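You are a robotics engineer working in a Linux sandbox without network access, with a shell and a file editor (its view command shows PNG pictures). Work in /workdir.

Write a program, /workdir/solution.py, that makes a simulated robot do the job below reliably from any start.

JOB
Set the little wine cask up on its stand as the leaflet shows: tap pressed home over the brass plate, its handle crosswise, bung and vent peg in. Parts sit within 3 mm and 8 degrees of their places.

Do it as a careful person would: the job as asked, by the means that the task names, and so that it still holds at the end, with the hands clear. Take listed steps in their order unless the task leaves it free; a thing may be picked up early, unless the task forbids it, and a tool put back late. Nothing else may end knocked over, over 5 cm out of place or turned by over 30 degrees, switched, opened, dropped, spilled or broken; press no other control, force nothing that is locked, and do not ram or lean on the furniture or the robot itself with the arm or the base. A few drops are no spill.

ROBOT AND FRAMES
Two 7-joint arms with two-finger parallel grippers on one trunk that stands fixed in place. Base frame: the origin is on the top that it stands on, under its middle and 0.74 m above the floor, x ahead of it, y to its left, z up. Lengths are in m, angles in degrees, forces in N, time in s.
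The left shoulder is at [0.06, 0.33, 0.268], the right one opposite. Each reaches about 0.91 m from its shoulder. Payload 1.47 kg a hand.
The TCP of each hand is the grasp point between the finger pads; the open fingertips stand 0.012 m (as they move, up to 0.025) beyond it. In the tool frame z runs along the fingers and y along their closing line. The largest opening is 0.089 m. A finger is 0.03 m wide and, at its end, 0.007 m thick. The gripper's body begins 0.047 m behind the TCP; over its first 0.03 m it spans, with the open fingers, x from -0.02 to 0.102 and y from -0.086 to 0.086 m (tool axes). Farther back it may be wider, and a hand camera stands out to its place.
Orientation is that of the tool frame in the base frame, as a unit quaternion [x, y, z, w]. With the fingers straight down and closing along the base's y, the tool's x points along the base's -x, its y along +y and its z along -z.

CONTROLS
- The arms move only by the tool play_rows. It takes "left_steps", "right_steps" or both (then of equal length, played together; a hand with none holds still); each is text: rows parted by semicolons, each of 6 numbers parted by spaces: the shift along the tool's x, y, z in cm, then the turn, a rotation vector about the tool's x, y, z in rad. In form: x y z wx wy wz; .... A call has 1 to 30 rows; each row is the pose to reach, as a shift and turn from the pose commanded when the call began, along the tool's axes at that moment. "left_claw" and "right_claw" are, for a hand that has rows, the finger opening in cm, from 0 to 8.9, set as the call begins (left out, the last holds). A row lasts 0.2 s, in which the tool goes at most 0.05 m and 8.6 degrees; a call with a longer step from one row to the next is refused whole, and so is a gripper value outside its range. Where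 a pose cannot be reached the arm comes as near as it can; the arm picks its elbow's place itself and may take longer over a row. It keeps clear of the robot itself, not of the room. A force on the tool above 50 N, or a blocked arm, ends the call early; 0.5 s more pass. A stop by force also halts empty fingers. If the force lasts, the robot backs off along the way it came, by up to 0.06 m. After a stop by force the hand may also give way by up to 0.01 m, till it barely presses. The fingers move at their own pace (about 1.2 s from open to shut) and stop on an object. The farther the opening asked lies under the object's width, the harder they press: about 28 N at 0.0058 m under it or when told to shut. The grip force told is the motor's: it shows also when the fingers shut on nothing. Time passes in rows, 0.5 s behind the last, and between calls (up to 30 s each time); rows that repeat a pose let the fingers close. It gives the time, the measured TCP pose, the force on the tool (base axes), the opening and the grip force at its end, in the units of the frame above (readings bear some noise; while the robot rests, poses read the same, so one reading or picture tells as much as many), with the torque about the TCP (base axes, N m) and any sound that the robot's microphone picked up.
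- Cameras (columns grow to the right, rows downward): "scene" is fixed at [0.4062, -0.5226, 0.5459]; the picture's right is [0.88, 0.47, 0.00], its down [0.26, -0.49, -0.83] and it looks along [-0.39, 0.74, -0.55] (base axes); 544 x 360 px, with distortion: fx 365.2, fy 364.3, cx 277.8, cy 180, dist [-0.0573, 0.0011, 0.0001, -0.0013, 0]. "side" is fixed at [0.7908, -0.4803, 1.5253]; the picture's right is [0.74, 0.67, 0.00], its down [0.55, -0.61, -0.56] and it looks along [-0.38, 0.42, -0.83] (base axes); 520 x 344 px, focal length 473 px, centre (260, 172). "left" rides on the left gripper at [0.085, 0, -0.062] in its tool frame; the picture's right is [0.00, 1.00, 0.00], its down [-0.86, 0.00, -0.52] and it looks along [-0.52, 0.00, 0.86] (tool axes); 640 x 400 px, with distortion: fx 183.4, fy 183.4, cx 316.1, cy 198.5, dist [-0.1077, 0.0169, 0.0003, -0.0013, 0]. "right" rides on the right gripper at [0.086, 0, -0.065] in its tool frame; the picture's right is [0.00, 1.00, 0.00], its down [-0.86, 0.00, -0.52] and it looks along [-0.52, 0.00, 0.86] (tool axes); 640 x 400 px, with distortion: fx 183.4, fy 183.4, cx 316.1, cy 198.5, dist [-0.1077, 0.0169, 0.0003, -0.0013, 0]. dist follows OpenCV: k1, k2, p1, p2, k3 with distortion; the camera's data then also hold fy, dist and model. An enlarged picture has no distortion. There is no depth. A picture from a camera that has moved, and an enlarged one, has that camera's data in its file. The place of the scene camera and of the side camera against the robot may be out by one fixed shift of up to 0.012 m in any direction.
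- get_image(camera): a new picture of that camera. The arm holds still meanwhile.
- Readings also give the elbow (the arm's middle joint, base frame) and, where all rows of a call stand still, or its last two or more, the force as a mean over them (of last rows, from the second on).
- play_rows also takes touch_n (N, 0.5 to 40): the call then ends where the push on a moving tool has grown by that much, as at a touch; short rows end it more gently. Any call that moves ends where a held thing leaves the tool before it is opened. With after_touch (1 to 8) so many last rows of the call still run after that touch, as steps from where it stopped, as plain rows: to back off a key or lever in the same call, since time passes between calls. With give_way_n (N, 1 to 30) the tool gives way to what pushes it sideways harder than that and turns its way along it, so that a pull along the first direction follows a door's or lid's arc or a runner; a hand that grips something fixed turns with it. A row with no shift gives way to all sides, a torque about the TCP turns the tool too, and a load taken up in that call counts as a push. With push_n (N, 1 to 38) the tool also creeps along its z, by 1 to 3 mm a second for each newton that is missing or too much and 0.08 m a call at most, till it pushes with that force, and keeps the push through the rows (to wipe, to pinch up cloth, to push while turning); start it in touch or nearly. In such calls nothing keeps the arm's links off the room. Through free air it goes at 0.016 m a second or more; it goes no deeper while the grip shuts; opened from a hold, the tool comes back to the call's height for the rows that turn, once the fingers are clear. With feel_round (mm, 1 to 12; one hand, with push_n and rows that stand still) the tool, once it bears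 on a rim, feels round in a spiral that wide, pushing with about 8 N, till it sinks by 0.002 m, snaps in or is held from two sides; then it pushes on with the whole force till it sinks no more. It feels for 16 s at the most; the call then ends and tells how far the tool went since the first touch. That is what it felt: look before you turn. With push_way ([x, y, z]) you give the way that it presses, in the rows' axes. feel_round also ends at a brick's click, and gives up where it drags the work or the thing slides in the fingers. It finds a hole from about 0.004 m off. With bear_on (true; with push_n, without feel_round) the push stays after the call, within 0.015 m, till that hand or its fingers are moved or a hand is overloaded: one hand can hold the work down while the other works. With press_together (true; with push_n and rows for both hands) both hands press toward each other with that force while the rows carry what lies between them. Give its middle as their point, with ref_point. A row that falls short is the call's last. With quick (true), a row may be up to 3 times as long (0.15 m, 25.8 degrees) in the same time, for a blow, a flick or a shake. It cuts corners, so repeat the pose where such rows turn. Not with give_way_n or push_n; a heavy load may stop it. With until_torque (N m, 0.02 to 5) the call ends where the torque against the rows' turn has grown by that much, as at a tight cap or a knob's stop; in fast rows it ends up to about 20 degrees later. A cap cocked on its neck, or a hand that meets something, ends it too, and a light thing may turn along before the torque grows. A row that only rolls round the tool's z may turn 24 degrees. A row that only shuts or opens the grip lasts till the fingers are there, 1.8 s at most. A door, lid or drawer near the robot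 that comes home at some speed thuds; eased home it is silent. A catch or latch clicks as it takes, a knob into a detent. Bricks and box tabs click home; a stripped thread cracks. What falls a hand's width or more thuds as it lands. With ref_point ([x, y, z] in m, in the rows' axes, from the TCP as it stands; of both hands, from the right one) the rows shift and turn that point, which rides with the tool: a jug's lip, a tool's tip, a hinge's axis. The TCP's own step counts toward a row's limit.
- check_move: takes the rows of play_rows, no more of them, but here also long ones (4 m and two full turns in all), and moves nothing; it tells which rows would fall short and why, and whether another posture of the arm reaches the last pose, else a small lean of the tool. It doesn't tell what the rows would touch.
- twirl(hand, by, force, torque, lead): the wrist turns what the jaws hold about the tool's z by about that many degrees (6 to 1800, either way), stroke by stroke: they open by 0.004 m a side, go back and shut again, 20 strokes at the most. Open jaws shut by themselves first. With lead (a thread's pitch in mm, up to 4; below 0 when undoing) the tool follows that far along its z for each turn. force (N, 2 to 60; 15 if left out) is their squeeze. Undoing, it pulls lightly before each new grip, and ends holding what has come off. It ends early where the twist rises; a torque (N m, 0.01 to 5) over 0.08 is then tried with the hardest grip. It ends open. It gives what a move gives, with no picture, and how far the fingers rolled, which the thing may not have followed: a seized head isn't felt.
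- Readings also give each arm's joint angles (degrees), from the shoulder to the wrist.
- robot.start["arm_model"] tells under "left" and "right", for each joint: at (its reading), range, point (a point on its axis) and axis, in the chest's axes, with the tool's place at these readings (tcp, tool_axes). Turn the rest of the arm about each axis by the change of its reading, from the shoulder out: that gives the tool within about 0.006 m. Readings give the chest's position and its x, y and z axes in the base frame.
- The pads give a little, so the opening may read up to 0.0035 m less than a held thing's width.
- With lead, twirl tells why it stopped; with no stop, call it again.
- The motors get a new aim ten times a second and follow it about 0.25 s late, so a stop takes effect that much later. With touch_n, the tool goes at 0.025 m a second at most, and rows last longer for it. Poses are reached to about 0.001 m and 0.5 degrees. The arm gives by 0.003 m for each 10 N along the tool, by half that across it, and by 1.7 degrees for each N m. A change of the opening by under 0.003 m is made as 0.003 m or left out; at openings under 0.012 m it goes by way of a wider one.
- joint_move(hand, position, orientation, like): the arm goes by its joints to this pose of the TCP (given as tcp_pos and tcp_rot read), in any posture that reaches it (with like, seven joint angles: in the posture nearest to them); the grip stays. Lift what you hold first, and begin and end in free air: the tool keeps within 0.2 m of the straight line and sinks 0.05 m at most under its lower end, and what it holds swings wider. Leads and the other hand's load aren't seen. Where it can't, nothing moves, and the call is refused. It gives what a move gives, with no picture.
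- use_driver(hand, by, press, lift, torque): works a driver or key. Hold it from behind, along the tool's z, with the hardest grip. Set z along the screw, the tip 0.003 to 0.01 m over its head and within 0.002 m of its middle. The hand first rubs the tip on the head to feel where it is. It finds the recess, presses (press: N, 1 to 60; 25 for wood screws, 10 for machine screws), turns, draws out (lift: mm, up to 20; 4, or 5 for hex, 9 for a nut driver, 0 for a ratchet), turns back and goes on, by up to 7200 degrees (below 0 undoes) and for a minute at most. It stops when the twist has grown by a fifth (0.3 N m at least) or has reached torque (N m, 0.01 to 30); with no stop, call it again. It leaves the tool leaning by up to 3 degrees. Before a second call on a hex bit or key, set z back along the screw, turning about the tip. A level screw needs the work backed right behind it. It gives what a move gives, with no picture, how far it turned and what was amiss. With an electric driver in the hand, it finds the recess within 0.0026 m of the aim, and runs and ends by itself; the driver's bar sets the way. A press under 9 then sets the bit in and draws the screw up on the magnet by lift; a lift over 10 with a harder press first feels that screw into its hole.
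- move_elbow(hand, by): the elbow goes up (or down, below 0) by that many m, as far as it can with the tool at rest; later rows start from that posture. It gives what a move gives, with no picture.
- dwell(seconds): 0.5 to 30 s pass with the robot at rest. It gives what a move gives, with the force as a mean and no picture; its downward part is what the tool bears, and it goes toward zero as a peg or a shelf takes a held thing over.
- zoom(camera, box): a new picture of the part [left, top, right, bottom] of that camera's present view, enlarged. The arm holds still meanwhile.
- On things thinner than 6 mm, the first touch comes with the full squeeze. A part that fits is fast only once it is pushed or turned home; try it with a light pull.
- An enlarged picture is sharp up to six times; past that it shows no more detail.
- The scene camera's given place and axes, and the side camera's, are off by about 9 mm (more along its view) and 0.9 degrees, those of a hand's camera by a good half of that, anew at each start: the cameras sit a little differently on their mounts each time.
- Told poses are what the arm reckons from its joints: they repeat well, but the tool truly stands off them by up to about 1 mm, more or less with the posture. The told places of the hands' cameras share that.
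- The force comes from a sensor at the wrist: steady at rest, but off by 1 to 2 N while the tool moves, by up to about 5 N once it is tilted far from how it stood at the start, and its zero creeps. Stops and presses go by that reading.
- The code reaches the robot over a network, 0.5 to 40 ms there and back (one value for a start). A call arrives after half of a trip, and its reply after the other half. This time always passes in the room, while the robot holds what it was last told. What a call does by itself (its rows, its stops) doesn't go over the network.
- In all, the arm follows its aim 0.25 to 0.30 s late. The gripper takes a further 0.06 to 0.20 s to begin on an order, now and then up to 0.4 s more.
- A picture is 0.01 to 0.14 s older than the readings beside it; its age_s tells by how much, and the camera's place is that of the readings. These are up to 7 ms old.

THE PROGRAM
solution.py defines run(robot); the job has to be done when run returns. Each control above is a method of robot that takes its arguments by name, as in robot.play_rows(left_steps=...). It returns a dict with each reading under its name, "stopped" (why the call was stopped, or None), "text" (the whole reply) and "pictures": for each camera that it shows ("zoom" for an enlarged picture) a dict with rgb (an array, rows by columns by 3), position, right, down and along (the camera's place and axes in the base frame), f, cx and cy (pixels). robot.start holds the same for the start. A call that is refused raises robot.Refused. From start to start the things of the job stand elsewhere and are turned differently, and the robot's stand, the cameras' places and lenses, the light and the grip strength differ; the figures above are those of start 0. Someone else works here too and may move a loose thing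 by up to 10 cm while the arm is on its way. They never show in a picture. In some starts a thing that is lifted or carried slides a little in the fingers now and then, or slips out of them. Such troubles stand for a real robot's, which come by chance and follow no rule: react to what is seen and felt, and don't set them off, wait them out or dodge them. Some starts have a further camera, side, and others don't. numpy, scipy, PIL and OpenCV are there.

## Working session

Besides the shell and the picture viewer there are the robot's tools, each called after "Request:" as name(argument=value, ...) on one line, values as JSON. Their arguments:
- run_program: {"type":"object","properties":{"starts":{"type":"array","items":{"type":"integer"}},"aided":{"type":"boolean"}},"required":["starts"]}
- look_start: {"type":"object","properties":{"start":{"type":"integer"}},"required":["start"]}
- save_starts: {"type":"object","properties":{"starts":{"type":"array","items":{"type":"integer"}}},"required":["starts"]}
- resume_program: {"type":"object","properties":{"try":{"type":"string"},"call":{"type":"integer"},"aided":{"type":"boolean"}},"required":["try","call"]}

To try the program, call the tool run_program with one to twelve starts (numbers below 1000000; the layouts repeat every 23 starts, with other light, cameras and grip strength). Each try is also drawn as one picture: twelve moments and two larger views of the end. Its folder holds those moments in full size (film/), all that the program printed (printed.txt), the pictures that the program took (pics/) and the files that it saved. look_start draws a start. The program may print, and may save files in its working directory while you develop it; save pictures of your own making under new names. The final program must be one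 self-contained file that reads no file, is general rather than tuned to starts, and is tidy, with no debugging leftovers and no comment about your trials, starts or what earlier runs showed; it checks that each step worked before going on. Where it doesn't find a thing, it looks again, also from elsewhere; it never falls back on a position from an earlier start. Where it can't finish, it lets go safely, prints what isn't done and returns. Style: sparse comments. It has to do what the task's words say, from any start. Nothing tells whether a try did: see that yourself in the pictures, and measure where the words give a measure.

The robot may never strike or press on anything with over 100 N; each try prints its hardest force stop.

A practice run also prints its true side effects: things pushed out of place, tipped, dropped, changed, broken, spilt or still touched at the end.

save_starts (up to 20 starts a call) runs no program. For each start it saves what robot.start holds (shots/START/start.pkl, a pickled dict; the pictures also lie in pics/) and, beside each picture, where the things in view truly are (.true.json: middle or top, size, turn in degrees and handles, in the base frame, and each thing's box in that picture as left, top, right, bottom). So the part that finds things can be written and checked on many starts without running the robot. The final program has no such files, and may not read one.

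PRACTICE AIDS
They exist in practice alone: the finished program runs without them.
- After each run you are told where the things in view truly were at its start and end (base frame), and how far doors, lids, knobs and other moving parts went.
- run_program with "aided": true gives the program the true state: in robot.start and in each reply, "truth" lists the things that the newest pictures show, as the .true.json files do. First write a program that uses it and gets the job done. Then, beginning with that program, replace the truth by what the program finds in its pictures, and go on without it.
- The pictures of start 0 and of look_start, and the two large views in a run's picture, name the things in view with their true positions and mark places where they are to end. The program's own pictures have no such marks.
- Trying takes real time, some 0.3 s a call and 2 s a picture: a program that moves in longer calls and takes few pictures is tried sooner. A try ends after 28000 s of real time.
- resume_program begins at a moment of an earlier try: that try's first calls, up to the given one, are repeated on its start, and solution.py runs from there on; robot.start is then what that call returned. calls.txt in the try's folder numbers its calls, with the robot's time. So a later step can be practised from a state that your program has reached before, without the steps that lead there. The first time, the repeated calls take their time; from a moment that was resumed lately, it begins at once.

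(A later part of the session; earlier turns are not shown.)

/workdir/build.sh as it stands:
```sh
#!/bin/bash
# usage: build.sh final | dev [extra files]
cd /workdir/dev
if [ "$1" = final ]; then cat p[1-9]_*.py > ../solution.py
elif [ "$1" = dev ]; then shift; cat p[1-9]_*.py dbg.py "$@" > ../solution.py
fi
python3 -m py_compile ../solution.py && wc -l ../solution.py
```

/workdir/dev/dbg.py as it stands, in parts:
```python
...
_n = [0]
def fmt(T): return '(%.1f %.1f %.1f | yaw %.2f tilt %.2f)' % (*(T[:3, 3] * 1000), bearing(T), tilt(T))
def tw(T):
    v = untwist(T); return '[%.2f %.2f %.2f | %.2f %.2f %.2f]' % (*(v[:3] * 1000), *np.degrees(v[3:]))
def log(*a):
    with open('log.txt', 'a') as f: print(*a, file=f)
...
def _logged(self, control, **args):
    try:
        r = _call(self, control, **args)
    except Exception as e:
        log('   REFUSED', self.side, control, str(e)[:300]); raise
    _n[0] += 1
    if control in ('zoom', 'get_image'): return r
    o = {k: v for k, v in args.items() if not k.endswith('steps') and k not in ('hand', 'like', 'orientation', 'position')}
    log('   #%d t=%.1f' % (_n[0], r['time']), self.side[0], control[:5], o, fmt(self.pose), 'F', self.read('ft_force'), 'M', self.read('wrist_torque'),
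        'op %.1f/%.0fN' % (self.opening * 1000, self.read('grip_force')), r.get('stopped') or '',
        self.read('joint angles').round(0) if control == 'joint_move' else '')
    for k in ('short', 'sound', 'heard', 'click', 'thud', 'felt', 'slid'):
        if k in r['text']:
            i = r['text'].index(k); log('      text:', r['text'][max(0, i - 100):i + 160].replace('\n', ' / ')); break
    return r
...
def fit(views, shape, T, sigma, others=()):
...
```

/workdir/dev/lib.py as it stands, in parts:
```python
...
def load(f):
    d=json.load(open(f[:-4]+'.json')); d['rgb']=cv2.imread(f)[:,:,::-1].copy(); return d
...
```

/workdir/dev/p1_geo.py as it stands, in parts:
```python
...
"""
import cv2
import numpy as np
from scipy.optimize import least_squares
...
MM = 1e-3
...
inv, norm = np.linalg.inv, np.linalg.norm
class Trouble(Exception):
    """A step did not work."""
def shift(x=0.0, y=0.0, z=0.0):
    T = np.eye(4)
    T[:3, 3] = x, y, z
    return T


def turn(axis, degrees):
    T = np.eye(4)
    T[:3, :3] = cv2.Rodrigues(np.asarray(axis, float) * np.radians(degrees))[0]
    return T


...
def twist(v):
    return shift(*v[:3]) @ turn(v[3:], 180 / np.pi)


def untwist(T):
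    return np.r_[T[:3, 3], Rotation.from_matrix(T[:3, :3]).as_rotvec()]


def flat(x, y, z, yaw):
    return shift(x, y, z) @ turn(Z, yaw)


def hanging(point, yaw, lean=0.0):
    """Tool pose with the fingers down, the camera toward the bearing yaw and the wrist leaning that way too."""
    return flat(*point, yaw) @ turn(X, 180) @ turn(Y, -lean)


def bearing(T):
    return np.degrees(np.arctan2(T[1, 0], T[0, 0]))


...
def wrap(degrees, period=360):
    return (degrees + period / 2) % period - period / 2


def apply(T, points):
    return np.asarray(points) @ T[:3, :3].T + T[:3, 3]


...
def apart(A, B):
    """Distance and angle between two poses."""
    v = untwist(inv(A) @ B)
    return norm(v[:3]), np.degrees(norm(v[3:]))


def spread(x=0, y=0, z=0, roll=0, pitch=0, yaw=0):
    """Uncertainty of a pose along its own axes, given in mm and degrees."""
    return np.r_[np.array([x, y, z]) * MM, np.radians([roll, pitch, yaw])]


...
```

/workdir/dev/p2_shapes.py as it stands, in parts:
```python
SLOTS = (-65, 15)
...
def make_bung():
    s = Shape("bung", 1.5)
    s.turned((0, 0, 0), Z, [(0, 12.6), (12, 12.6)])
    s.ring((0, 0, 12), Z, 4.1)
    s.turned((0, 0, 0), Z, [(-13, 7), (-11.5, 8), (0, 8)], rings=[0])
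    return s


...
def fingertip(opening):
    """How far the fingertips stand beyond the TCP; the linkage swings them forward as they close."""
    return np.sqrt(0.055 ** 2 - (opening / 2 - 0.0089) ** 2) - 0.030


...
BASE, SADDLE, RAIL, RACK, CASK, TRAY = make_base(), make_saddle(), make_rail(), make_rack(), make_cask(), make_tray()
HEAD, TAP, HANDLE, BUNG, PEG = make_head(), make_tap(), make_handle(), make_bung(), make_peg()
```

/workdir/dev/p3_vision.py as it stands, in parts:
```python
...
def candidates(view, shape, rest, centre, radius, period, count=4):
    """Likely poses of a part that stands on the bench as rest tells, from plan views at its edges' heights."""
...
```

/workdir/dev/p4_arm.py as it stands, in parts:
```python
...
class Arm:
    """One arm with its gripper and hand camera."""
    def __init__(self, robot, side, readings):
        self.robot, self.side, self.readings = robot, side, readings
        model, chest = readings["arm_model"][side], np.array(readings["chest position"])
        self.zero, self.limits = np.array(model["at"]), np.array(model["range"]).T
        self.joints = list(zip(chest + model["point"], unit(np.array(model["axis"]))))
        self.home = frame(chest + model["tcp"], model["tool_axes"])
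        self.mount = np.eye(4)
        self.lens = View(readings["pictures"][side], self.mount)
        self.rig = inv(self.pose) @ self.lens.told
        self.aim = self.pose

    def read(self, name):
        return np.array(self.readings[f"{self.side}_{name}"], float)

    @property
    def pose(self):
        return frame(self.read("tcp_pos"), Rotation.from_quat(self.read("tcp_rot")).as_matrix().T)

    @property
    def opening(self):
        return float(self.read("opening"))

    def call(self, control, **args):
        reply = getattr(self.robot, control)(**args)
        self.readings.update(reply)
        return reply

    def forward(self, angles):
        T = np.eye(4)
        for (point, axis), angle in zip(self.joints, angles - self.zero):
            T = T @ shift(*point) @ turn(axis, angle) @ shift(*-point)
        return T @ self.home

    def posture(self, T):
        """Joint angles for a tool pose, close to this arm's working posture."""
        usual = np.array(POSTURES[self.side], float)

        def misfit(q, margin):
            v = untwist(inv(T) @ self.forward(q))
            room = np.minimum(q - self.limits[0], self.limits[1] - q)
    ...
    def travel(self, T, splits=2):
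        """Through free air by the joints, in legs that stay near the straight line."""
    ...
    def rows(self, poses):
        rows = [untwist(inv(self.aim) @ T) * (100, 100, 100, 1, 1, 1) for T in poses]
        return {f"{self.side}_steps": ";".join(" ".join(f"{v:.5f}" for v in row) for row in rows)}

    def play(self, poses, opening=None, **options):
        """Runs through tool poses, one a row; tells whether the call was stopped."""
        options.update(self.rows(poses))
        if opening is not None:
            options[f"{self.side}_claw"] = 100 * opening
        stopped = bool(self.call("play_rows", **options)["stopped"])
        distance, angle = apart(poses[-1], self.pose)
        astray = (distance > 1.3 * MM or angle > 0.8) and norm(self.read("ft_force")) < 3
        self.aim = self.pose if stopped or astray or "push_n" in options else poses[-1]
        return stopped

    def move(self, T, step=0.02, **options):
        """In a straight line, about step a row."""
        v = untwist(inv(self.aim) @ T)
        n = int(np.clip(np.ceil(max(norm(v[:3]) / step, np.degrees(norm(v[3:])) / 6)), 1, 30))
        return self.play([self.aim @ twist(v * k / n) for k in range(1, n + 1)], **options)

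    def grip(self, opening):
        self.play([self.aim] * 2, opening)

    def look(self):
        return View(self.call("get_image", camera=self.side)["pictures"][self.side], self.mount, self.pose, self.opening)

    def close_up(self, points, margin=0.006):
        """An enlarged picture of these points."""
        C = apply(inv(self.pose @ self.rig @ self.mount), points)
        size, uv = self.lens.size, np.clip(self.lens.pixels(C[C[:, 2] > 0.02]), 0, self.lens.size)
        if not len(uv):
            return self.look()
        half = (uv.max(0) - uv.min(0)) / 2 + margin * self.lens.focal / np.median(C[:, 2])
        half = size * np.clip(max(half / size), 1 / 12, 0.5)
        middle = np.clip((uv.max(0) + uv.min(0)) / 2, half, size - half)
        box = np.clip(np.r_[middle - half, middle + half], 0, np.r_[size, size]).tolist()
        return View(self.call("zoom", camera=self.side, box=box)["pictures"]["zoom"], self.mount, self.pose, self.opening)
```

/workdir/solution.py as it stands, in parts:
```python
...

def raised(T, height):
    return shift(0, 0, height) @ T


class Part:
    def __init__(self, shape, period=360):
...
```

```bash
cd /workdir/dev; sed -i 's/\[(0, 12.6), (12, 12.6)\]/[(0, 13), (12, 13)]/; s/s.ring((0, 0, 12), Z, 4.1)/s.ring((0, 0, 12), Z, 4.15)/' p2_shapes.py
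python3 - <<'E'
s=open('p4_arm.py').read()
s=s.replace('''        self.aim = self.pose

    def read''','''        self.aim, self.load, self.heard = self.pose, None, ""

    def read''')
s=s.replace('''        reply = getattr(self.robot, control)(**args)
        self.readings.update(reply)
        return reply
''','''        try:
            reply = getattr(self.robot, control)(**args)
        except self.robot.Refused as refusal:
            raise Trouble(f"the {self.side} arm refused: {refusal}") from None
        self.readings.update(reply)
        self.heard += str(reply.get("heard") or "")
        if self.load and self.opening < self.load.width - 0.005:
            part, self.aim = self.unload(), self.pose
            raise Trouble(f"the {part.shape.name} left the fingers")
        return reply

    def unload(self, onto=None):
        part, self.load = self.load, None
        part.put(part.pose, onto)
        return part
''')
s=s.replace('''    def call(self''','''    @property
    def force(self):
        return self.read("ft_force")

    def call(self''')
s=s.replace('norm(self.read("ft_force")) < 3','norm(self.force) < 3')
s=s.replace('''        half = (uv.max(0) - uv.min(0)) / 2 + margin * self.lens.focal / np.median(C[:, 2])
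        half = size * np.clip(max(half / size), 1 / 12, 0.5)
''','''        scale = self.lens.focal[0] / max(np.median(C[:, 2]), 0.05)
        half = (uv.max(0) - uv.min(0)) / 2 + margin * scale
        half = size * np.clip(max(*half / size, 0.1 * MM * scale), 1 / 12, 0.5)
''')
s=s.replace('''    def grip(self, opening):
        self.play([self.aim] * 2, opening)
''','''    def nudge(self, by):
        """A short step, then a rest for a steady force reading."""
        self.play([shift(*by) @ self.aim] * 3)

    def rise(self, height, step=0.02):
        self.move(raised(self.aim, height), step)

    def grip(self, opening):
        if abs(opening - self.opening) > 0.002 or opening == 0:
            self.play([self.aim] * 2, opening)
''')
open('p4_arm.py','w').write(s)
s=open('p1_geo.py').read()
s=s.replace('''def hanging(''','''def raised(T, height):
    return shift(0, 0, height) @ T


def hanging(''')
s=s.replace('''def apply(''','''def facing(T, yaw, period):
    """Of the poses that look alike every period degrees about their z, the one whose bearing is nearest to yaw."""
    return T @ turn(Z, period * np.round(wrap(yaw - bearing(T)) / period))


def apply(''')
open('p1_geo.py','w').write(s)
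E
cat > p5_job.py <<'E'


ON_BENCH = spread(2, 2, 0.4, 0.2, 0.2, 2)
SEATED = spread(1.5, 1.5, 1.5, 1.5, 1.5, 1.5)
PARK = {"left": hanging((0.3, 0.6, 0.25), 90), "right": hanging((0.33, -0.15, 0.25), 0)}
LEFT_COLUMN = np.array([0.06, 0.33])
GOOD_MATCH, SURE_MATCH = 0.6, 0.8


class Part:
    """A thing whose pose is kept relative to what carries it, and how it stands and is gripped before it is fitted."""

    def __init__(self, shape, period=180, rest=np.eye(4), grasp=None, width=0.0, spare=0.012, hover=0.07, yaw=90):
        self.shape, self.period, self.rest, self.yaw = shape, period, rest, yaw
        self.grasp, self.width, self.spare, self.hover = grasp, width, spare, hover
        self.carrier = self.local = self.taken_from = None

    @property
    def pose(self):
        return self.local if self.carrier is None else self.carrier.pose @ self.local

    def put(self, pose, carrier=None):
        self.carrier, self.local = carrier, pose if carrier is None else inv(carrier.pose) @ pose

    @property
    def corners(self):
        return apply(self.pose, self.shape.corners)


class Job:
    def __init__(self, robot):
        readings = dict(robot.start)
        self.left, self.right = Arm(robot, "left", readings), Arm(robot, "right", readings)
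        self.base, self.rack, self.tray = Part(BASE, 360), Part(RACK, yaw=-90), Part(TRAY)
        self.saddles = [Part(SADDLE, grasp=hanging((0, 0, 0.042), 0, -12), width=0.012, spare=0.02, yaw=-90)
                        for _ in SLOTS]
        self.rail = Part(RAIL, grasp=hanging((0, 0, 0.029), 0, 8), width=0.012, spare=0.014, hover=0.1)
        self.cask = Part(CASK, rest=shift(0, 0, 0.058), grasp=hanging((0, 0, 0.077), -90), width=0.054, spare=0.024,
                         hover=0.06)
        self.tap = Part(TAP, 360, shift(0, 0, 0.0305) @ turn(Y, 2),
                        hanging((0, 0, -0.008), -10, 14) @ shift(0.005, 0, -0.025), 0.018, 0.011, 0.05)
        self.handle, self.bung, self.peg = (
            Part(shape, period, shift(0, 0, 0.018), hanging((0, 0, 0.0025 + fingertip(width)), 0), width)
            for shape, period, width in ((HANDLE, 180, 0.03), (BUNG, 1, 0.026), (PEG, 1, 0.013)))
        self.parts = [self.base, self.rack, self.tray, *self.saddles, self.rail, self.cask,
                      self.tap, self.handle, self.bung, self.peg]
        front, rear = self.saddles
        self.places = {front: (self.base, flat(SLOTS[1] * MM, 0, 0.005, -90)),
                       rear: (self.base, flat(SLOTS[0] * MM, 0, 0.005, -90)),
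                       self.rail: (self.base, shift(-0.025, 0, 0.027)),
                       self.cask: (self.base, shift(-0.025, 0, 0.104)),
                       self.tap: (self.cask, shift(0.096, 0, -0.02)),
                       self.handle: (self.tap, shift(0, 0, 0.012)),
                       self.bung: (self.cask, shift(0, 0, 0.052)),
                       self.peg: (self.bung, shift(0, 0, 0.012))}

    def place(self, part):
        host, local = self.places[part]
        return host.pose @ local

    def offset(self, part):
        """How far a part is from its place, in the place's axes."""
        return (inv(self.place(part)) @ part.pose)[:3, 3]

    def in_place(self, part):
        distance, angle = apart(self.place(part), facing(part.pose, bearing(self.place(part)), part.period))
        return part.carrier is self.places[part][0] and distance < 2.3 * MM and angle < 5

    def others(self, part):
        return [(p.shape, p.pose) for p in self.parts if p is not part and p.local is not None]

    def measure(self, arm, part, sigma, shape=None):
        """Refits a part in a close-up; the match, or 0 where it doesn't show as expected."""
        shape = shape or part.shape
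        view = arm.close_up(apply(part.pose, shape.corners), 0.004 + 2 * max(sigma[:3]))
        for scale in (1, 2.5):
            T, quality = fit([view], shape, part.pose, sigma * scale, self.others(part))
            if quality >= GOOD_MATCH:
                part.put(T, part.carrier)
                return quality
        return 0

    def spot(self, view, part, centre, radius, sigma=ON_BENCH):
        """Poses at which a picture seems to show a part, the likeliest first."""
        found = [fit([view], part.shape, T, sigma, self.others(part))
                 for T in candidates(view, part.shape, part.rest, centre, radius, max(part.period, 15))]
        twins = [T for shape, T in self.others(part) if shape is part.shape]
        return [facing(T, part.yaw, part.period) for T, quality in sorted(found, key=lambda f: -f[1])
                if quality > 0.45 and all(apart(T, twin)[0] > 0.02 for twin in twins)]

    def go(self, arm, T):
        """Up, over the things in the way, and down to T."""
        way = np.linspace(arm.pose[:2, 3], T[:2, 3], 30)
        below = max(0.025, arm.pose[2, 3] - arm.load.corners[:, 2].min()) if arm.load else 0.025
        height = below + 0.03
        for part in self.parts:
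            if part.local is not None and not any(p is arm.load for p in (part, part.carrier)):
                P = part.corners
                gap = norm(P[:, None, :2] - way, axis=2).min(1)
                height = max(height, *(P[:, 2] + np.where(gap < 0.1, below + 0.02, np.where(gap < 0.15, -0.02, -1))))
        if arm.pose[2, 3] < height - 0.003:
            arm.rise(height - arm.pose[2, 3])
        arm.travel(raised(T, max(0, height - T[2, 3])))
        if height > T[2, 3]:
            arm.move(T)

    def park(self, arm):
        if apart(arm.pose, PARK[arm.side])[0] > 0.01:
            self.go(arm, PARK[arm.side])

    def sightings(self, arm, part, centre, radius):
        """Likely poses of a part, from one viewpoint after another."""
        side = 1 if arm is self.left else -1
        for dx, dy, yaw in ((0, 0, 0), (0, 0.04, 60), (0.04, -0.05, -50), (0.03, 0.08, 10)):
            spot = np.clip(centre[0] + dx - 0.03, 0.2 if centre[1] > 0.2 else 0.14, 0.33), centre[1] + side * dy, 0.23
            try:
                self.go(arm, hanging(spot, yaw if arm is self.right else 60 + yaw / 2))
            except Trouble:
                continue
            yield from self.spot(arm.look(), part, centre, radius)[:2]

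    def locate(self, arm, part, viewpoint, centre=None, radius=0.14):
        """Measures a part from viewpoint, a pose in the part's frame; looks round where it isn't as last seen."""
        last, carrier = part.local is not None and part.pose, part.carrier
        centre = last[:2, 3] if centre is None else centre
        guesses = self.sightings(arm, part, centre, radius)
        best = 0, last
        for k, guess in enumerate(chain([] if last is False else [last], guesses)):
            part.put(guess, carrier)
            self.go(arm, guess @ viewpoint)
            quality = self.measure(arm, part, ON_BENCH if carrier is None else SEATED)
            best = max(best, (quality, part.pose), key=lambda b: b[0])
            if quality >= SURE_MATCH or (best[0] and k):
                break
        if not best[0]:
            part.local = None if last is False else part.put(last, carrier) or part.local
            raise Trouble(f"the {part.shape.name} was not found")
        part.put(best[1], carrier)
        if apart(arm.pose, part.pose @ viewpoint)[0] > 0.015:
            self.go(arm, part.pose @ viewpoint)
            if not self.measure(arm, part, ON_BENCH if carrier is None else SEATED):
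                raise Trouble(f"the {part.shape.name} is no longer where it was")

    def calibrate(self, arm, yaws):
        """Finds how the hand camera really sits, from views of the base all round."""
        base, sightings = self.base, []
        for yaw, z in zip(yaws, (0.12, 0.19, 0.12, 0.16)):
            self.go(arm, hanging((*base.pose[:2, 3], z), yaw) @ shift(-0.055, 0, 0))
            view = arm.close_up(apply(base.pose, BASE.points), 0.015)
            T, quality = fit([view], BASE, base.pose, spread(8, 8, 8, 0.5, 0.5, 1))
            if quality >= GOOD_MATCH:
                sightings.append((view, T))
        if len(sightings) >= 3:
            mount, T, misfit = camera_mount(sightings, BASE)
            if misfit < 0.7 * MM:
                arm.mount[:], arm.calibrated = mount, True
                return base.put(T)
        base.local = None
        raise Trouble(f"the {arm.side} camera's views of the base disagree")

    def survey(self):
        self.left.travel(PARK["left"])
        for arm, yaws in ((self.right, (-60, 20, 100, 180)), (self.left, (150, 90, 20, -45))):
            if self.base.local is None:
                self.right.travel(hanging((0.16, 0, 0.22), 0) @ shift(*np.random.uniform(-0.02, 0.02, 2)))
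                found = self.spot(self.right.look(), self.base, (0.2, 0.08), 0.25, spread(3, 3, 8, 0.5, 0.5, 2))
                if not found:
                    raise Trouble("the base was not found")
                self.base.put(found[0])
            if not arm.calibrated:
                self.park(self.left if arm is self.right else self.right)
                self.calibrate(arm, yaws)
        self.park(self.left)
        arm = self.right
        self.go(arm, hanging((0.16, 0, 0.22), 0))
        view = arm.look()
        for part, centre, radius in ((self.rack, (0.18, -0.05), 0.25), (self.rail, (0.2, -0.05), 0.25),
                                     (self.cask, (0.06, 0.13), 0.15)):
            found = self.spot(view, part, centre, radius) or list(islice(self.sightings(arm, part, centre, radius), 1))
            if not found:
                raise Trouble(f"the {part.shape.name} was not found")
            part.put(found[0])
            if part is self.rack:
                for saddle, side in zip(self.saddles, (1, -1)):
                    saddle.put(part.pose @ shift(0, side * 0.035, 0))

    def take(self, arm, part):
        """Finds a part and grips it."""
        arm.grip(part.width + part.spare)
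        self.locate(arm, part, raised(part.grasp, part.hover))
        goal = part.pose @ part.grasp
        arm.move(raised(goal, part.hover / 2))
        arm.move(goal, 0.005, touch_n=5)
        if apart(arm.pose, goal)[0] > 0.005:
            raise Trouble(f"the fingers did not get round the {part.shape.name}")
        arm.grip(0)
        if not -0.004 < arm.opening - part.width < 0.002:
            arm.grip(part.width + part.spare)
            raise Trouble(f"the {part.shape.name} is not square between the fingers")
        slip = untwist(inv(goal) @ arm.pose) * (1, 0, 1, 0, 1, 0)
        part.taken_from = part.pose
        part.put(arm.pose @ inv(part.grasp @ twist(slip)), arm)
        arm.load = part

    def fetch(self, arm, part, above):
        """Brings a part to a spot near its place, given in the place's axes."""
        if arm.load is not part:
            self.take(arm, part)
            arm.rise(0.025, 0.003)
        self.go(arm, self.place(part) @ shift(*above) @ inv(part.local))
        self.check_hold(arm)

    def check_hold(self, arm):
        """Refits the held part, which can only slide and turn along the pads."""
        closing = abs(arm.load.local[1, :3]) > 0.7
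        sigma = spread(*np.where(closing, 0.3, 2.2), *np.where(closing, 2, 0.4))
        if arm.load is self.tap:
            sigma[5] = np.radians(2)
        return self.measure(arm, arm.load, sigma)

    def let_go(self, arm, rise):
        part = arm.unload(self.places[arm.load][0])
        arm.grip(part.width + part.spare)
        arm.rise(rise)

    def check_base(self, arm):
        """Refits the base from where the hand is, or finds it anew; tells whether it lay as expected."""
        if self.measure(arm, self.base, ON_BENCH):
            return True
        self.locate(arm, self.base, hanging((-0.025, 0, 0.26), -90))
        return False

    def lower(self, arm, part, depth):
        """Sets the held part down into its place, which it enters at depth above it."""
        def goal(height):
            return raised(self.place(part) @ inv(part.local), height)
        arm.move(goal(depth + 0.003))
        arm.move(goal(-0.003), 0.0015, touch_n=3)
        self.check_hold(arm)
        for _ in range(2):
            if self.offset(part)[2] > 0.004:
                down = (inv(arm.aim)[:3, :3] @ -Z).tolist()
                arm.play([arm.aim] * 5, push_n=10, feel_round=2, push_way=down)
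                self.check_hold(arm)
        if self.offset(part)[2] > 0.004:
            arm.move(goal(depth + 0.02), 0.005)
            raise Trouble(f"the {part.shape.name} did not go in")
        self.press(arm, goal(0)[2, 3], 7, 12)
        self.relieve(arm)

    def press(self, arm, level, light, firm):
        """Pushes down till the tool is at that level under the light force, or bears the firm one."""
        for _ in range(40):
            force, left = arm.force[2], arm.pose[2, 3] - level
            if force >= firm or (force >= light and left < 0.7 * MM) or left < -0.004:
                break
            arm.nudge(-Z * min(2 * MM, max(MM, (firm - force) / 3 * MM)))

    def relieve(self, arm):
        if arm.force[2] > 3:
            arm.nudge(Z * (arm.force[2] - 2) / 3 * MM)

    def set_on_base(self, part):
        """Fits a saddle, the rail or the cask."""
        arm = self.right
        depth = {SADDLE: 0.015, RAIL: 0.03, CASK: 0.004}[part.shape]
        while True:
            self.fetch(arm, part, (0, 0, depth + 0.035))
            if self.check_base(arm):
                break
        self.lower(arm, part, depth)
        self.let_go(arm, part.hover)
        if not (self.measure(arm, self.base, ON_BENCH) and self.measure(arm, part, SEATED) and self.in_place(part)):
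            raise Trouble(f"the {part.shape.name} does not sit right")

    def make_room(self):
        """Slides the stand out by its rail where the left hand could not work between the tap and its own column."""
        def room(T):
            tcp = apply(T, (0.11, 0, 0))[:2]
            camera = tcp + 0.11 * (T @ turn(Z, -10))[:2, 0]
            return min(norm(tcp - LEFT_COLUMN) - 0.131, norm(camera - LEFT_COLUMN) - 0.08)
        arm, base = self.right, self.base
        if room(base.pose) > 0.008:
            return
        self.take(arm, self.rail)
        by = next((d for d in np.arange(0.01, 0.12, 0.002) if room(shift(d) @ base.pose) > 0.014), 0.12)
        arm.move(shift(by) @ arm.aim, 0.003, touch_n=15)
        base.put(self.rail.pose @ inv(self.places[self.rail][1]))
        self.measure(arm, base, ON_BENCH)
        arm.move(self.place(self.rail) @ inv(self.rail.local), 0.002)
        self.let_go(arm, self.rail.hover)
        if not (self.measure(arm, base, ON_BENCH) and room(base.pose) > 0.008):
            raise Trouble("the stand did not slide far enough")
        for part in *self.saddles, self.rail:
            self.measure(arm, part, SEATED)

    def find_tray(self):
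        self.locate(self.left, self.tray, hanging((0, -0.02, 0.16), -30), (0.2, 0.45), 0.2)
        for part, x in ((self.tap, -0.08), (self.handle, -0.025), (self.bung, 0.03), (self.peg, 0.08)):
            part.put(self.tray.pose @ shift(x, 0, 0) @ part.rest)

    def brace(self):
        """Sets the right fingers just behind the cask's rear rim."""
        arm, cask = self.right, self.cask
        self.locate(arm, cask, raised(cask.grasp, cask.hover))
        brace = cask.pose @ hanging((-0.0707, 0, -0.02), 180, 10) @ shift(0.015, 0, -fingertip(0.065))
        back = shift(*-0.02 * cask.pose[:3, 0]) @ brace
        arm.grip(0.065)
        self.go(arm, raised(back, 0.1))
        arm.move(back, 0.01, touch_n=5)
        arm.move(brace, 0.005)

    def unbrace(self):
        arm = self.right
        arm.move(shift(*-0.012 * self.cask.pose[:3, 0]) @ arm.aim, 0.004)
        arm.rise(0.1)

    def squeeze(self, step, anchor):
        """Moves the hands toward each other along the cask, keeping the right one at anchor; tells the force."""
        left, right, axis = self.left, self.right, self.cask.pose[:3, 0]
        drift = np.clip((right.pose - anchor)[:3, 3] @ axis, -MM, MM)
        goals = shift(*-(step + drift) * axis) @ left.aim, shift(*(step - drift) * axis) @ right.aim
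        stopped = left.call("play_rows", **left.rows([goals[0]] * 2), **right.rows([goals[1]] * 2))["stopped"]
        left.aim, right.aim = (left.pose, right.pose) if stopped else goals
        return left.force @ axis

    def see_head(self):
        arm, cask = self.left, self.cask
        self.go(arm, cask.pose @ hanging((0.125, 0, 0.05), -10, 10))
        if not self.measure(arm, cask, spread(1.5, 1.5, 1, 1, 0.2, 0.2), HEAD):
            raise Trouble("the tap hole was not seen")

    def insert_tap(self):
        arm, tap = self.left, self.tap
        if arm.load is not tap:
            arm.grip(tap.width + tap.spare)
            self.see_head()
        self.fetch(arm, tap, (0.017, 0, 0.002))
        for dy, dz in ((0, 0), (0, 0), (0, 1), (0, -1), (1, 0), (-1, 0)):
            def goal(gap):
                return self.place(tap) @ shift(gap, 1.3 * dy * MM, 1.3 * dz * MM) @ inv(tap.local)
            arm.move(goal(0.016), 0.005)
            arm.move(goal(-0.002), 0.001, touch_n=4)
            if self.offset(tap)[0] < 0.006:
                arm.unload(self.cask)
                return arm.grip(0.026)
            arm.move(goal(0.018), 0.003)
            self.check_hold(arm)
            self.measure(arm, self.cask, spread(1.5, 1.5, 1, 0.2, 0.2, 0.2), HEAD)
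        raise Trouble("the tap did not enter its hole")

    def drive_tap(self):
        """Presses the tap home with the edge of the shut left fingers, against the right hand."""
        arm, tap, axis = self.left, self.tap, self.cask.pose[:3, 0]
        push = tap.pose @ hanging((0.009, 0, -0.002), -10, 10) @ shift(0.015, 0, -fingertip(0))
        arm.move(shift(*0.005 * axis) @ push, 0.005)
        arm.grip(0)
        arm.move(shift(*-0.005 * axis) @ push, 0.001, touch_n=3)
        anchor, force = self.right.pose, 0
        for _ in range(24):
            if "snap" in arm.heard or force > 45:
                break
            force = self.squeeze(min(1.5, max(0.7, (46 - force) / 5)) * MM, anchor)
        for _ in range(10):
            if force < 3:
                break
            force = self.squeeze(-min(4, max(1, force / 2.5)) * MM, anchor)
        arm.move(shift(*0.005 * axis) @ arm.aim, 0.004)
        arm.rise(0.05)

    def set_tap(self):
        arm, tap = self.left, self.tap
        arm.heard = ""
        self.brace()
        try:
            if tap.carrier is not self.cask:
                self.insert_tap()
            self.drive_tap()
        finally:
            self.unbrace()
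        if "snap" not in arm.heard:
            raise Trouble("the tap did not snap home")
        tap.put(self.place(tap), self.cask)
        arm.grip(0.03)
        self.measure(arm, self.cask, spread(1.5, 1.5, 1, 0.2, 0.2, 0.2), HEAD)
        if not (self.measure(arm, tap, spread(1, 0.4, 0.4, 2, 1, 1)) and self.in_place(tap)):
            raise Trouble("the tap does not sit right")

    def centre_cask(self):
        """Sets the cask down anew if it has slid on its saddles."""
        arm, cask = self.right, self.cask
        for _ in range(3):
            self.park(self.left)
            self.locate(arm, cask, raised(cask.grasp, cask.hover))
            T = cask.pose
            self.measure(arm, self.base, ON_BENCH)
            cask.put(T, self.base)
            if norm(self.offset(cask)) < 1.5 * MM and self.in_place(cask):
                break
            self.take(arm, cask)
            arm.rise(0.006, 0.002)
            self.check_hold(arm)
            self.lower(arm, cask, 0.002)
            self.let_go(arm, cask.hover)
        self.park(arm)

    def see_host(self, part):
        """Measures the part that is to take this one, with the left hand's camera."""
        arm, host = self.left, self.places[part][0]
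        T = self.place(part)
        self.go(arm, flat(*T[:3, 3], bearing(self.cask.pose)) @ hanging((-0.01, 0, 0.08), 0))
        if host is not self.cask:
            self.measure(arm, self.cask, SEATED * 0.7, HEAD if host is self.tap else CASK)
        if not self.measure(arm, host, SEATED if host is self.cask else spread(0.7, 0.7, 0.3, 1, 0.5, 0.5)):
            raise Trouble(f"the {host.shape.name} was not seen")

    def feed(self, part, depth, stop, limit):
        """Lowers a small part in steps till it is stop above its place or meets that force; tells the height left."""
        arm = self.left
        arm.move(self.place(part) @ shift(0, 0, depth + 0.002) @ inv(part.local), 0.005)
        arm.nudge(0 * Z)
        free = arm.force[2]
        for height in np.r_[np.arange(depth, stop + MM, -0.002), stop]:
            arm.play([self.place(part) @ shift(0, 0, height) @ inv(part.local)] * 3)
            if arm.force[2] - free > limit:
                arm.nudge(Z * (arm.force[2] - free) / 3 * MM + Z * 0.5 * MM)
                break
        self.check_hold(arm)
        return self.offset(part)[2]

    def bring(self, part, depth, stop, limit, entered):
        arm = self.left
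        for attempt in range(4):
            if arm.load is not part or attempt == 2:
                self.see_host(part)
            self.fetch(arm, part, (0, 0, depth + 0.006))
            if self.feed(part, depth, stop, limit) < entered:
                return
            arm.move(self.place(part) @ shift(0, 0, depth + 0.006) @ inv(part.local), 0.003)
        raise Trouble(f"the {part.shape.name} did not enter its hole")

    def check_fitted(self, part):
        arm = self.left
        part.put(self.place(part), self.places[part][0])
        self.go(arm, flat(*part.pose[:3, 3], bearing(self.cask.pose)) @ hanging((0.01, 0, 0.08), 0))
        if not (self.measure(arm, part, spread(0.5, 0.5, 2, 0.5, 0.5, 6 * (part is self.handle))) and self.in_place(part)):
            raise Trouble(f"the {part.shape.name} does not sit right")

    def set_handle(self):
        """The handle sits loosely, and a push on the tap would tip the cask: it is let go just above its seat."""
        arm, handle = self.left, self.handle
        self.bring(handle, 0.016, 0.001, 1.2, 0.005)
        self.let_go(arm, 0.05)
        self.check_fitted(handle)

    def set_plug(self, part):
        """Starts the bung or the vent peg in its hole and presses it down with the shut fingers."""
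        arm = self.left
        depth, top = -part.shape.corners[:, 2].min(), part.shape.corners[:, 2].max()
        self.bring(part, depth, 0.002, 4, depth - 0.0025)
        arm.unload(self.places[part][0])
        arm.grip(part.width + 0.008)
        above = hanging((0, 0, top + fingertip(0)), 0)
        arm.move(raised(part.pose @ above, 0.005))
        arm.grip(0)
        arm.move(raised(self.place(part) @ above, -0.002), 0.0015, touch_n=3)
        self.press(arm, (self.place(part) @ above)[2, 3], 25 if part is self.bung else 12, 44)
        arm.move(raised(arm.pose, 0.004), 0.004)
        arm.rise(0.03)
        arm.grip(0.03)
        self.check_fitted(part)

    def steps(self):
        return [("looking round", self.survey),
                *((f"{which} saddle in its slot", partial(self.set_on_base, saddle))
                  for which, saddle in zip(("front", "rear"), self.saddles)),
                ("rail in the saddles", partial(self.set_on_base, self.rail)),
                ("room at the tap's end", self.make_room),
                ("cask on the saddles", partial(self.set_on_base, self.cask)),
                ("finding the fittings", self.find_tray),
                ("tap pressed home", self.set_tap),
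                ("cask in the middle", self.centre_cask),
                ("handle in the tap", self.set_handle),
                ("bung in", partial(self.set_plug, self.bung)),
                ("vent peg in", partial(self.set_plug, self.peg))]


def run(robot):
    job = Job(robot)
    steps = job.steps()
    for k, (name, step) in enumerate(steps):
        for _ in range(3):
            try:
                step()
                break
            except Trouble as trouble:
                print(f"{name}: {trouble}")
        else:
            print("Not done:", "; ".join(name for name, _ in steps[k:]))
            break
    for arm in job.left, job.right:
        job.park(arm)
E
python3 - <<'E'
s=open('/workdir/dev/p1_geo.py').read()
s=s.replace('import cv2\n','from functools import partial\nfrom itertools import chain, islice\n\nimport cv2\n')
open('/workdir/dev/p1_geo.py','w').write(s)
s=open('/workdir/dev/p4_arm.py').read()
s=s.replace('self.mount = np.eye(4)\n','self.mount, self.calibrated = np.eye(4), False\n')
open('/workdir/dev/p4_arm.py','w').write(s)
s=open('/workdir/dev/dbg.py').read()
s=s.replace('''    except Exception as e:
        log('   REFUSED', self.side, control, str(e)[:300]); raise
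    _n[0] += 1''','''    except Exception as e:
        if 'left the fingers' in str(e): _n[0] += 1
        log('   EXC #%d' % _n[0], self.side, control, fmt(self.pose), str(e)[:300], '|', str(self.readings.get('stopped'))[:100], self.heard); raise
    _n[0] += 1''')
s=s.replace('''    for k in ('short', 'sound', 'heard', 'click', 'thud', 'felt', 'slid'):
''','''    if r.get('heard'): log('      HEARD', r['heard'])
    for k in ('short', 'felt', 'slid'):
''')
s+='''
def _wrap(name):
    f = getattr(Job, name)
    def g(self, *a, **k):
        label = ' '.join(x.shape.name for x in a if isinstance(x, Part))
        log('>>', name, label, '#%d' % _n[0])
        try:
            return f(self, *a, **k)
        except Trouble as e:
            log('!!', name, e); raise
        finally:
            if name in _STEPS:
                log('== after', name, label, '#%d' % _n[0], *['%s %s' % (p.shape.name, tw(inv(self.place(p)) @ p.pose)) for p in self.places if p.carrier is self.places[p][0] and (not label or p in a)])
                _save(self)
    setattr(Job, name, g)
def _save(job):
    ix = lambda c: None if c is None else c.side if isinstance(c, Arm) else job.parts.index(c)
    pickle.dump((job.left.mount, job.right.mount, [(ix(p.carrier), p.local) for p in job.parts]), open('state%d.pkl' % _n[0], 'wb'))
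_STEPS = ('survey', 'set_on_base', 'make_room', 'find_tray', 'set_tap', 'centre_cask', 'set_handle', 'set_plug')
for _name in _STEPS + ('take', 'lower', 'brace', 'insert_tap', 'drive_tap', 'feed', 'calibrate', 'locate'):
    if hasattr(Job, _name): _wrap(_name)
_cm = camera_mount
def camera_mount(*a):
    r = _cm(*a); log('  mount', tw(r[0]), fmt(r[1]), 'misfit %.2f' % (r[2] * 1000)); return r
'''
open('/workdir/dev/dbg.py','w').write(s)
E
cd ..; ./build.sh dev
```

```text
1295 ../solution.py
```

Request:
run_program(starts=[0,1,2,3])

```text
start 0: the program ran to its end; ended at 136 s after 98 calls; force stops 0; side effects: none; picture: runs/019_start0/film.png
truly, at the start (base frame, m): cask stand base middle [0.208, 0.118, 0.01], turned 80.0 degrees; cask saddle middle [0.16, -0.12, 0.034], turned 90.0 degrees; cask saddle middle [0.09, -0.12, 0.034], turned 90.0 degrees; notched rail middle [0.278, -0.101, 0.01], turned 78.0 degrees; little wine cask middle [0.01, 0.15, 0.07], turned 180.0 degrees; tap handle middle [0.175, 0.42, 0.02], turned -180.0 degrees; wooden bung middle [0.175, 0.475, 0.018], turned 90.0 degrees; vent peg middle [0.175, 0.525, 0.019], turned 90.0 degrees; brass tap middle [0.175, 0.345, 0.022], turned -180.0 degrees
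truly, at the end (base frame, m): cask stand base middle [0.208, 0.118, 0.01], turned 80.0 degrees; cask saddle middle [0.21, 0.133, 0.039], turned 170.0 degrees; cask saddle middle [0.196, 0.055, 0.039], turned 170.0 degrees; notched rail middle [0.203, 0.094, 0.037], turned 80.0 degrees; little wine cask middle [0.01, 0.15, 0.07], turned 180.0 degrees; tap handle middle [0.175, 0.42, 0.02], turned -180.0 degrees; wooden bung middle [0.175, 0.475, 0.018], turned 90.0 degrees; vent peg middle [0.175, 0.525, 0.019], turned 90.0 degrees; brass tap middle [0.175, 0.345, 0.022], turned -180.0 degrees
cask on the saddles: the right arm refused: it found no way there; nothing moved
cask on the saddles: the right arm refused: it found no way there; nothing moved
cask on the saddles: the right arm refused: it found no way there; nothing moved
Not done: cask on the saddles; finding the fittings; tap pressed home; cask in the middle; handle in the tap; bung in; vent peg in

start 1: the program ran to its end; ended at 167 s after 120 calls; force stops 0; side effects: none; picture: runs/019_start1/film.png
truly, at the start (base frame, m): cask stand base middle [0.199, 0.127, 0.01], turned 115.0 degrees; cask saddle middle [0.16, -0.12, 0.034], turned 90.0 degrees; cask saddle middle [0.09, -0.12, 0.034], turned 90.0 degrees; notched rail middle [0.242, -0.106, 0.01], turned 80.0 degrees; little wine cask middle [0.01, 0.15, 0.07], turned 180.0 degrees; tap handle middle [0.175, 0.42, 0.02], turned -180.0 degrees; wooden bung middle [0.175, 0.475, 0.018], turned 90.0 degrees; vent peg middle [0.175, 0.525, 0.019], turned 90.0 degrees; brass tap middle [0.175, 0.345, 0.022], turned -180.0 degrees
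truly, at the end (base frame, m): cask stand base middle [0.226, 0.129, 0.01], turned 115.0 degrees; cask saddle middle [0.22, 0.143, 0.039], turned -155.0 degrees; cask saddle middle [0.254, 0.071, 0.039], turned -155.0 degrees; notched rail middle [0.236, 0.107, 0.037], turned 115.0 degrees; little wine cask middle [0.01, 0.15, 0.07], turned 180.0 degrees; tap handle middle [0.175, 0.42, 0.02], turned -180.0 degrees; wooden bung middle [0.175, 0.475, 0.018], turned 90.0 degrees; vent peg middle [0.175, 0.525, 0.019], turned 90.0 degrees; brass tap middle [0.175, 0.345, 0.022], turned -180.0 degrees
cask on the saddles: the right arm refused: it found no way there; nothing moved
cask on the saddles: the right arm refused: it found no way there; nothing moved
cask on the saddles: the right arm refused: it found no way there; nothing moved
Not done: cask on the saddles; finding the fittings; tap pressed home; cask in the middle; handle in the tap; bung in; vent peg in

start 2: the program ran to its end; ended at 285 s after 198 calls; force stops 0; side effects: none; picture: runs/019_start2/film.png
truly, at the start (base frame, m): cask stand base middle [0.239, 0.109, 0.01], turned 117.0 degrees; cask saddle middle [0.21, -0.12, 0.034], turned 90.0 degrees; cask saddle middle [0.14, -0.12, 0.034], turned 90.0 degrees; notched rail middle [0.263, -0.13, 0.01], turned 102.0 degrees; little wine cask middle [0.06, 0.15, 0.07], turned -180.0 degrees; tap handle middle [0.225, 0.42, 0.02], turned -180.0 degrees; wooden bung middle [0.225, 0.475, 0.018], turned 90.0 degrees; vent peg middle [0.225, 0.525, 0.019], turned 90.0 degrees; brass tap middle [0.225, 0.345, 0.022], turned -180.0 degrees
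truly, at the end (base frame, m): cask stand base middle [0.239, 0.109, 0.01], turned 117.0 degrees; cask saddle middle [0.232, 0.123, 0.039], turned -153.0 degrees; cask saddle middle [0.269, 0.051, 0.039], turned -153.0 degrees; notched rail middle [0.251, 0.087, 0.037], turned 117.0 degrees; little wine cask middle [0.249, 0.089, 0.115], turned -153.0 degrees; tap handle middle [0.225, 0.42, 0.02], turned -180.0 degrees; wooden bung middle [0.225, 0.475, 0.018], turned 90.0 degrees; vent peg middle [0.225, 0.525, 0.019], turned 90.0 degrees; brass tap middle [0.207, 0.266, 0.009], turned -80.0 degrees
tap pressed home: the tap did not snap home
tap pressed home: the right arm refused: it found no way there; nothing moved
tap pressed home: the right arm refused: it found no way there; nothing moved
Not done: tap pressed home; cask in the middle; handle in the tap; bung in; vent peg in

start 3: the program ran to its end; ended at 267 s after 192 calls; force stops 0; side effects: none; picture: runs/019_start3/film.png
truly, at the start (base frame, m): cask stand base middle [0.241, 0.168, 0.01], turned 62.0 degrees; cask saddle middle [0.21, -0.12, 0.034], turned 90.0 degrees; cask saddle middle [0.14, -0.12, 0.034], turned 90.0 degrees; notched rail middle [0.262, -0.074, 0.01], turned 85.0 degrees; little wine cask middle [0.06, 0.15, 0.07], turned -180.0 degrees; tap handle middle [0.225, 0.42, 0.02], turned -180.0 degrees; wooden bung middle [0.225, 0.475, 0.018], turned 90.0 degrees; vent peg middle [0.225, 0.525, 0.019], turned 90.0 degrees; brass tap middle [0.225, 0.345, 0.022], turned -180.0 degrees
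truly, at the end (base frame, m): cask stand base middle [0.241, 0.168, 0.01], turned 62.0 degrees; cask saddle middle [0.248, 0.182, 0.039], turned 152.0 degrees; cask saddle middle [0.21, 0.111, 0.039], turned 152.0 degrees; notched rail middle [0.229, 0.146, 0.037], turned 62.0 degrees; little wine cask middle [0.229, 0.147, 0.116], turned 152.0 degrees; tap handle middle [0.225, 0.42, 0.02], turned -180.0 degrees; wooden bung middle [0.225, 0.475, 0.018], turned 90.0 degrees; vent peg middle [0.225, 0.525, 0.019], turned 90.0 degrees; brass tap middle [0.306, 0.281, 0.029], turned 145.0 degrees
tap pressed home: the tap did not snap home
tap pressed home: the right arm refused: it found no way there; nothing moved
tap pressed home: the right arm refused: it found no way there; nothing moved
Not done: tap pressed home; cask in the middle; handle in the tap; bung in; vent peg in
```

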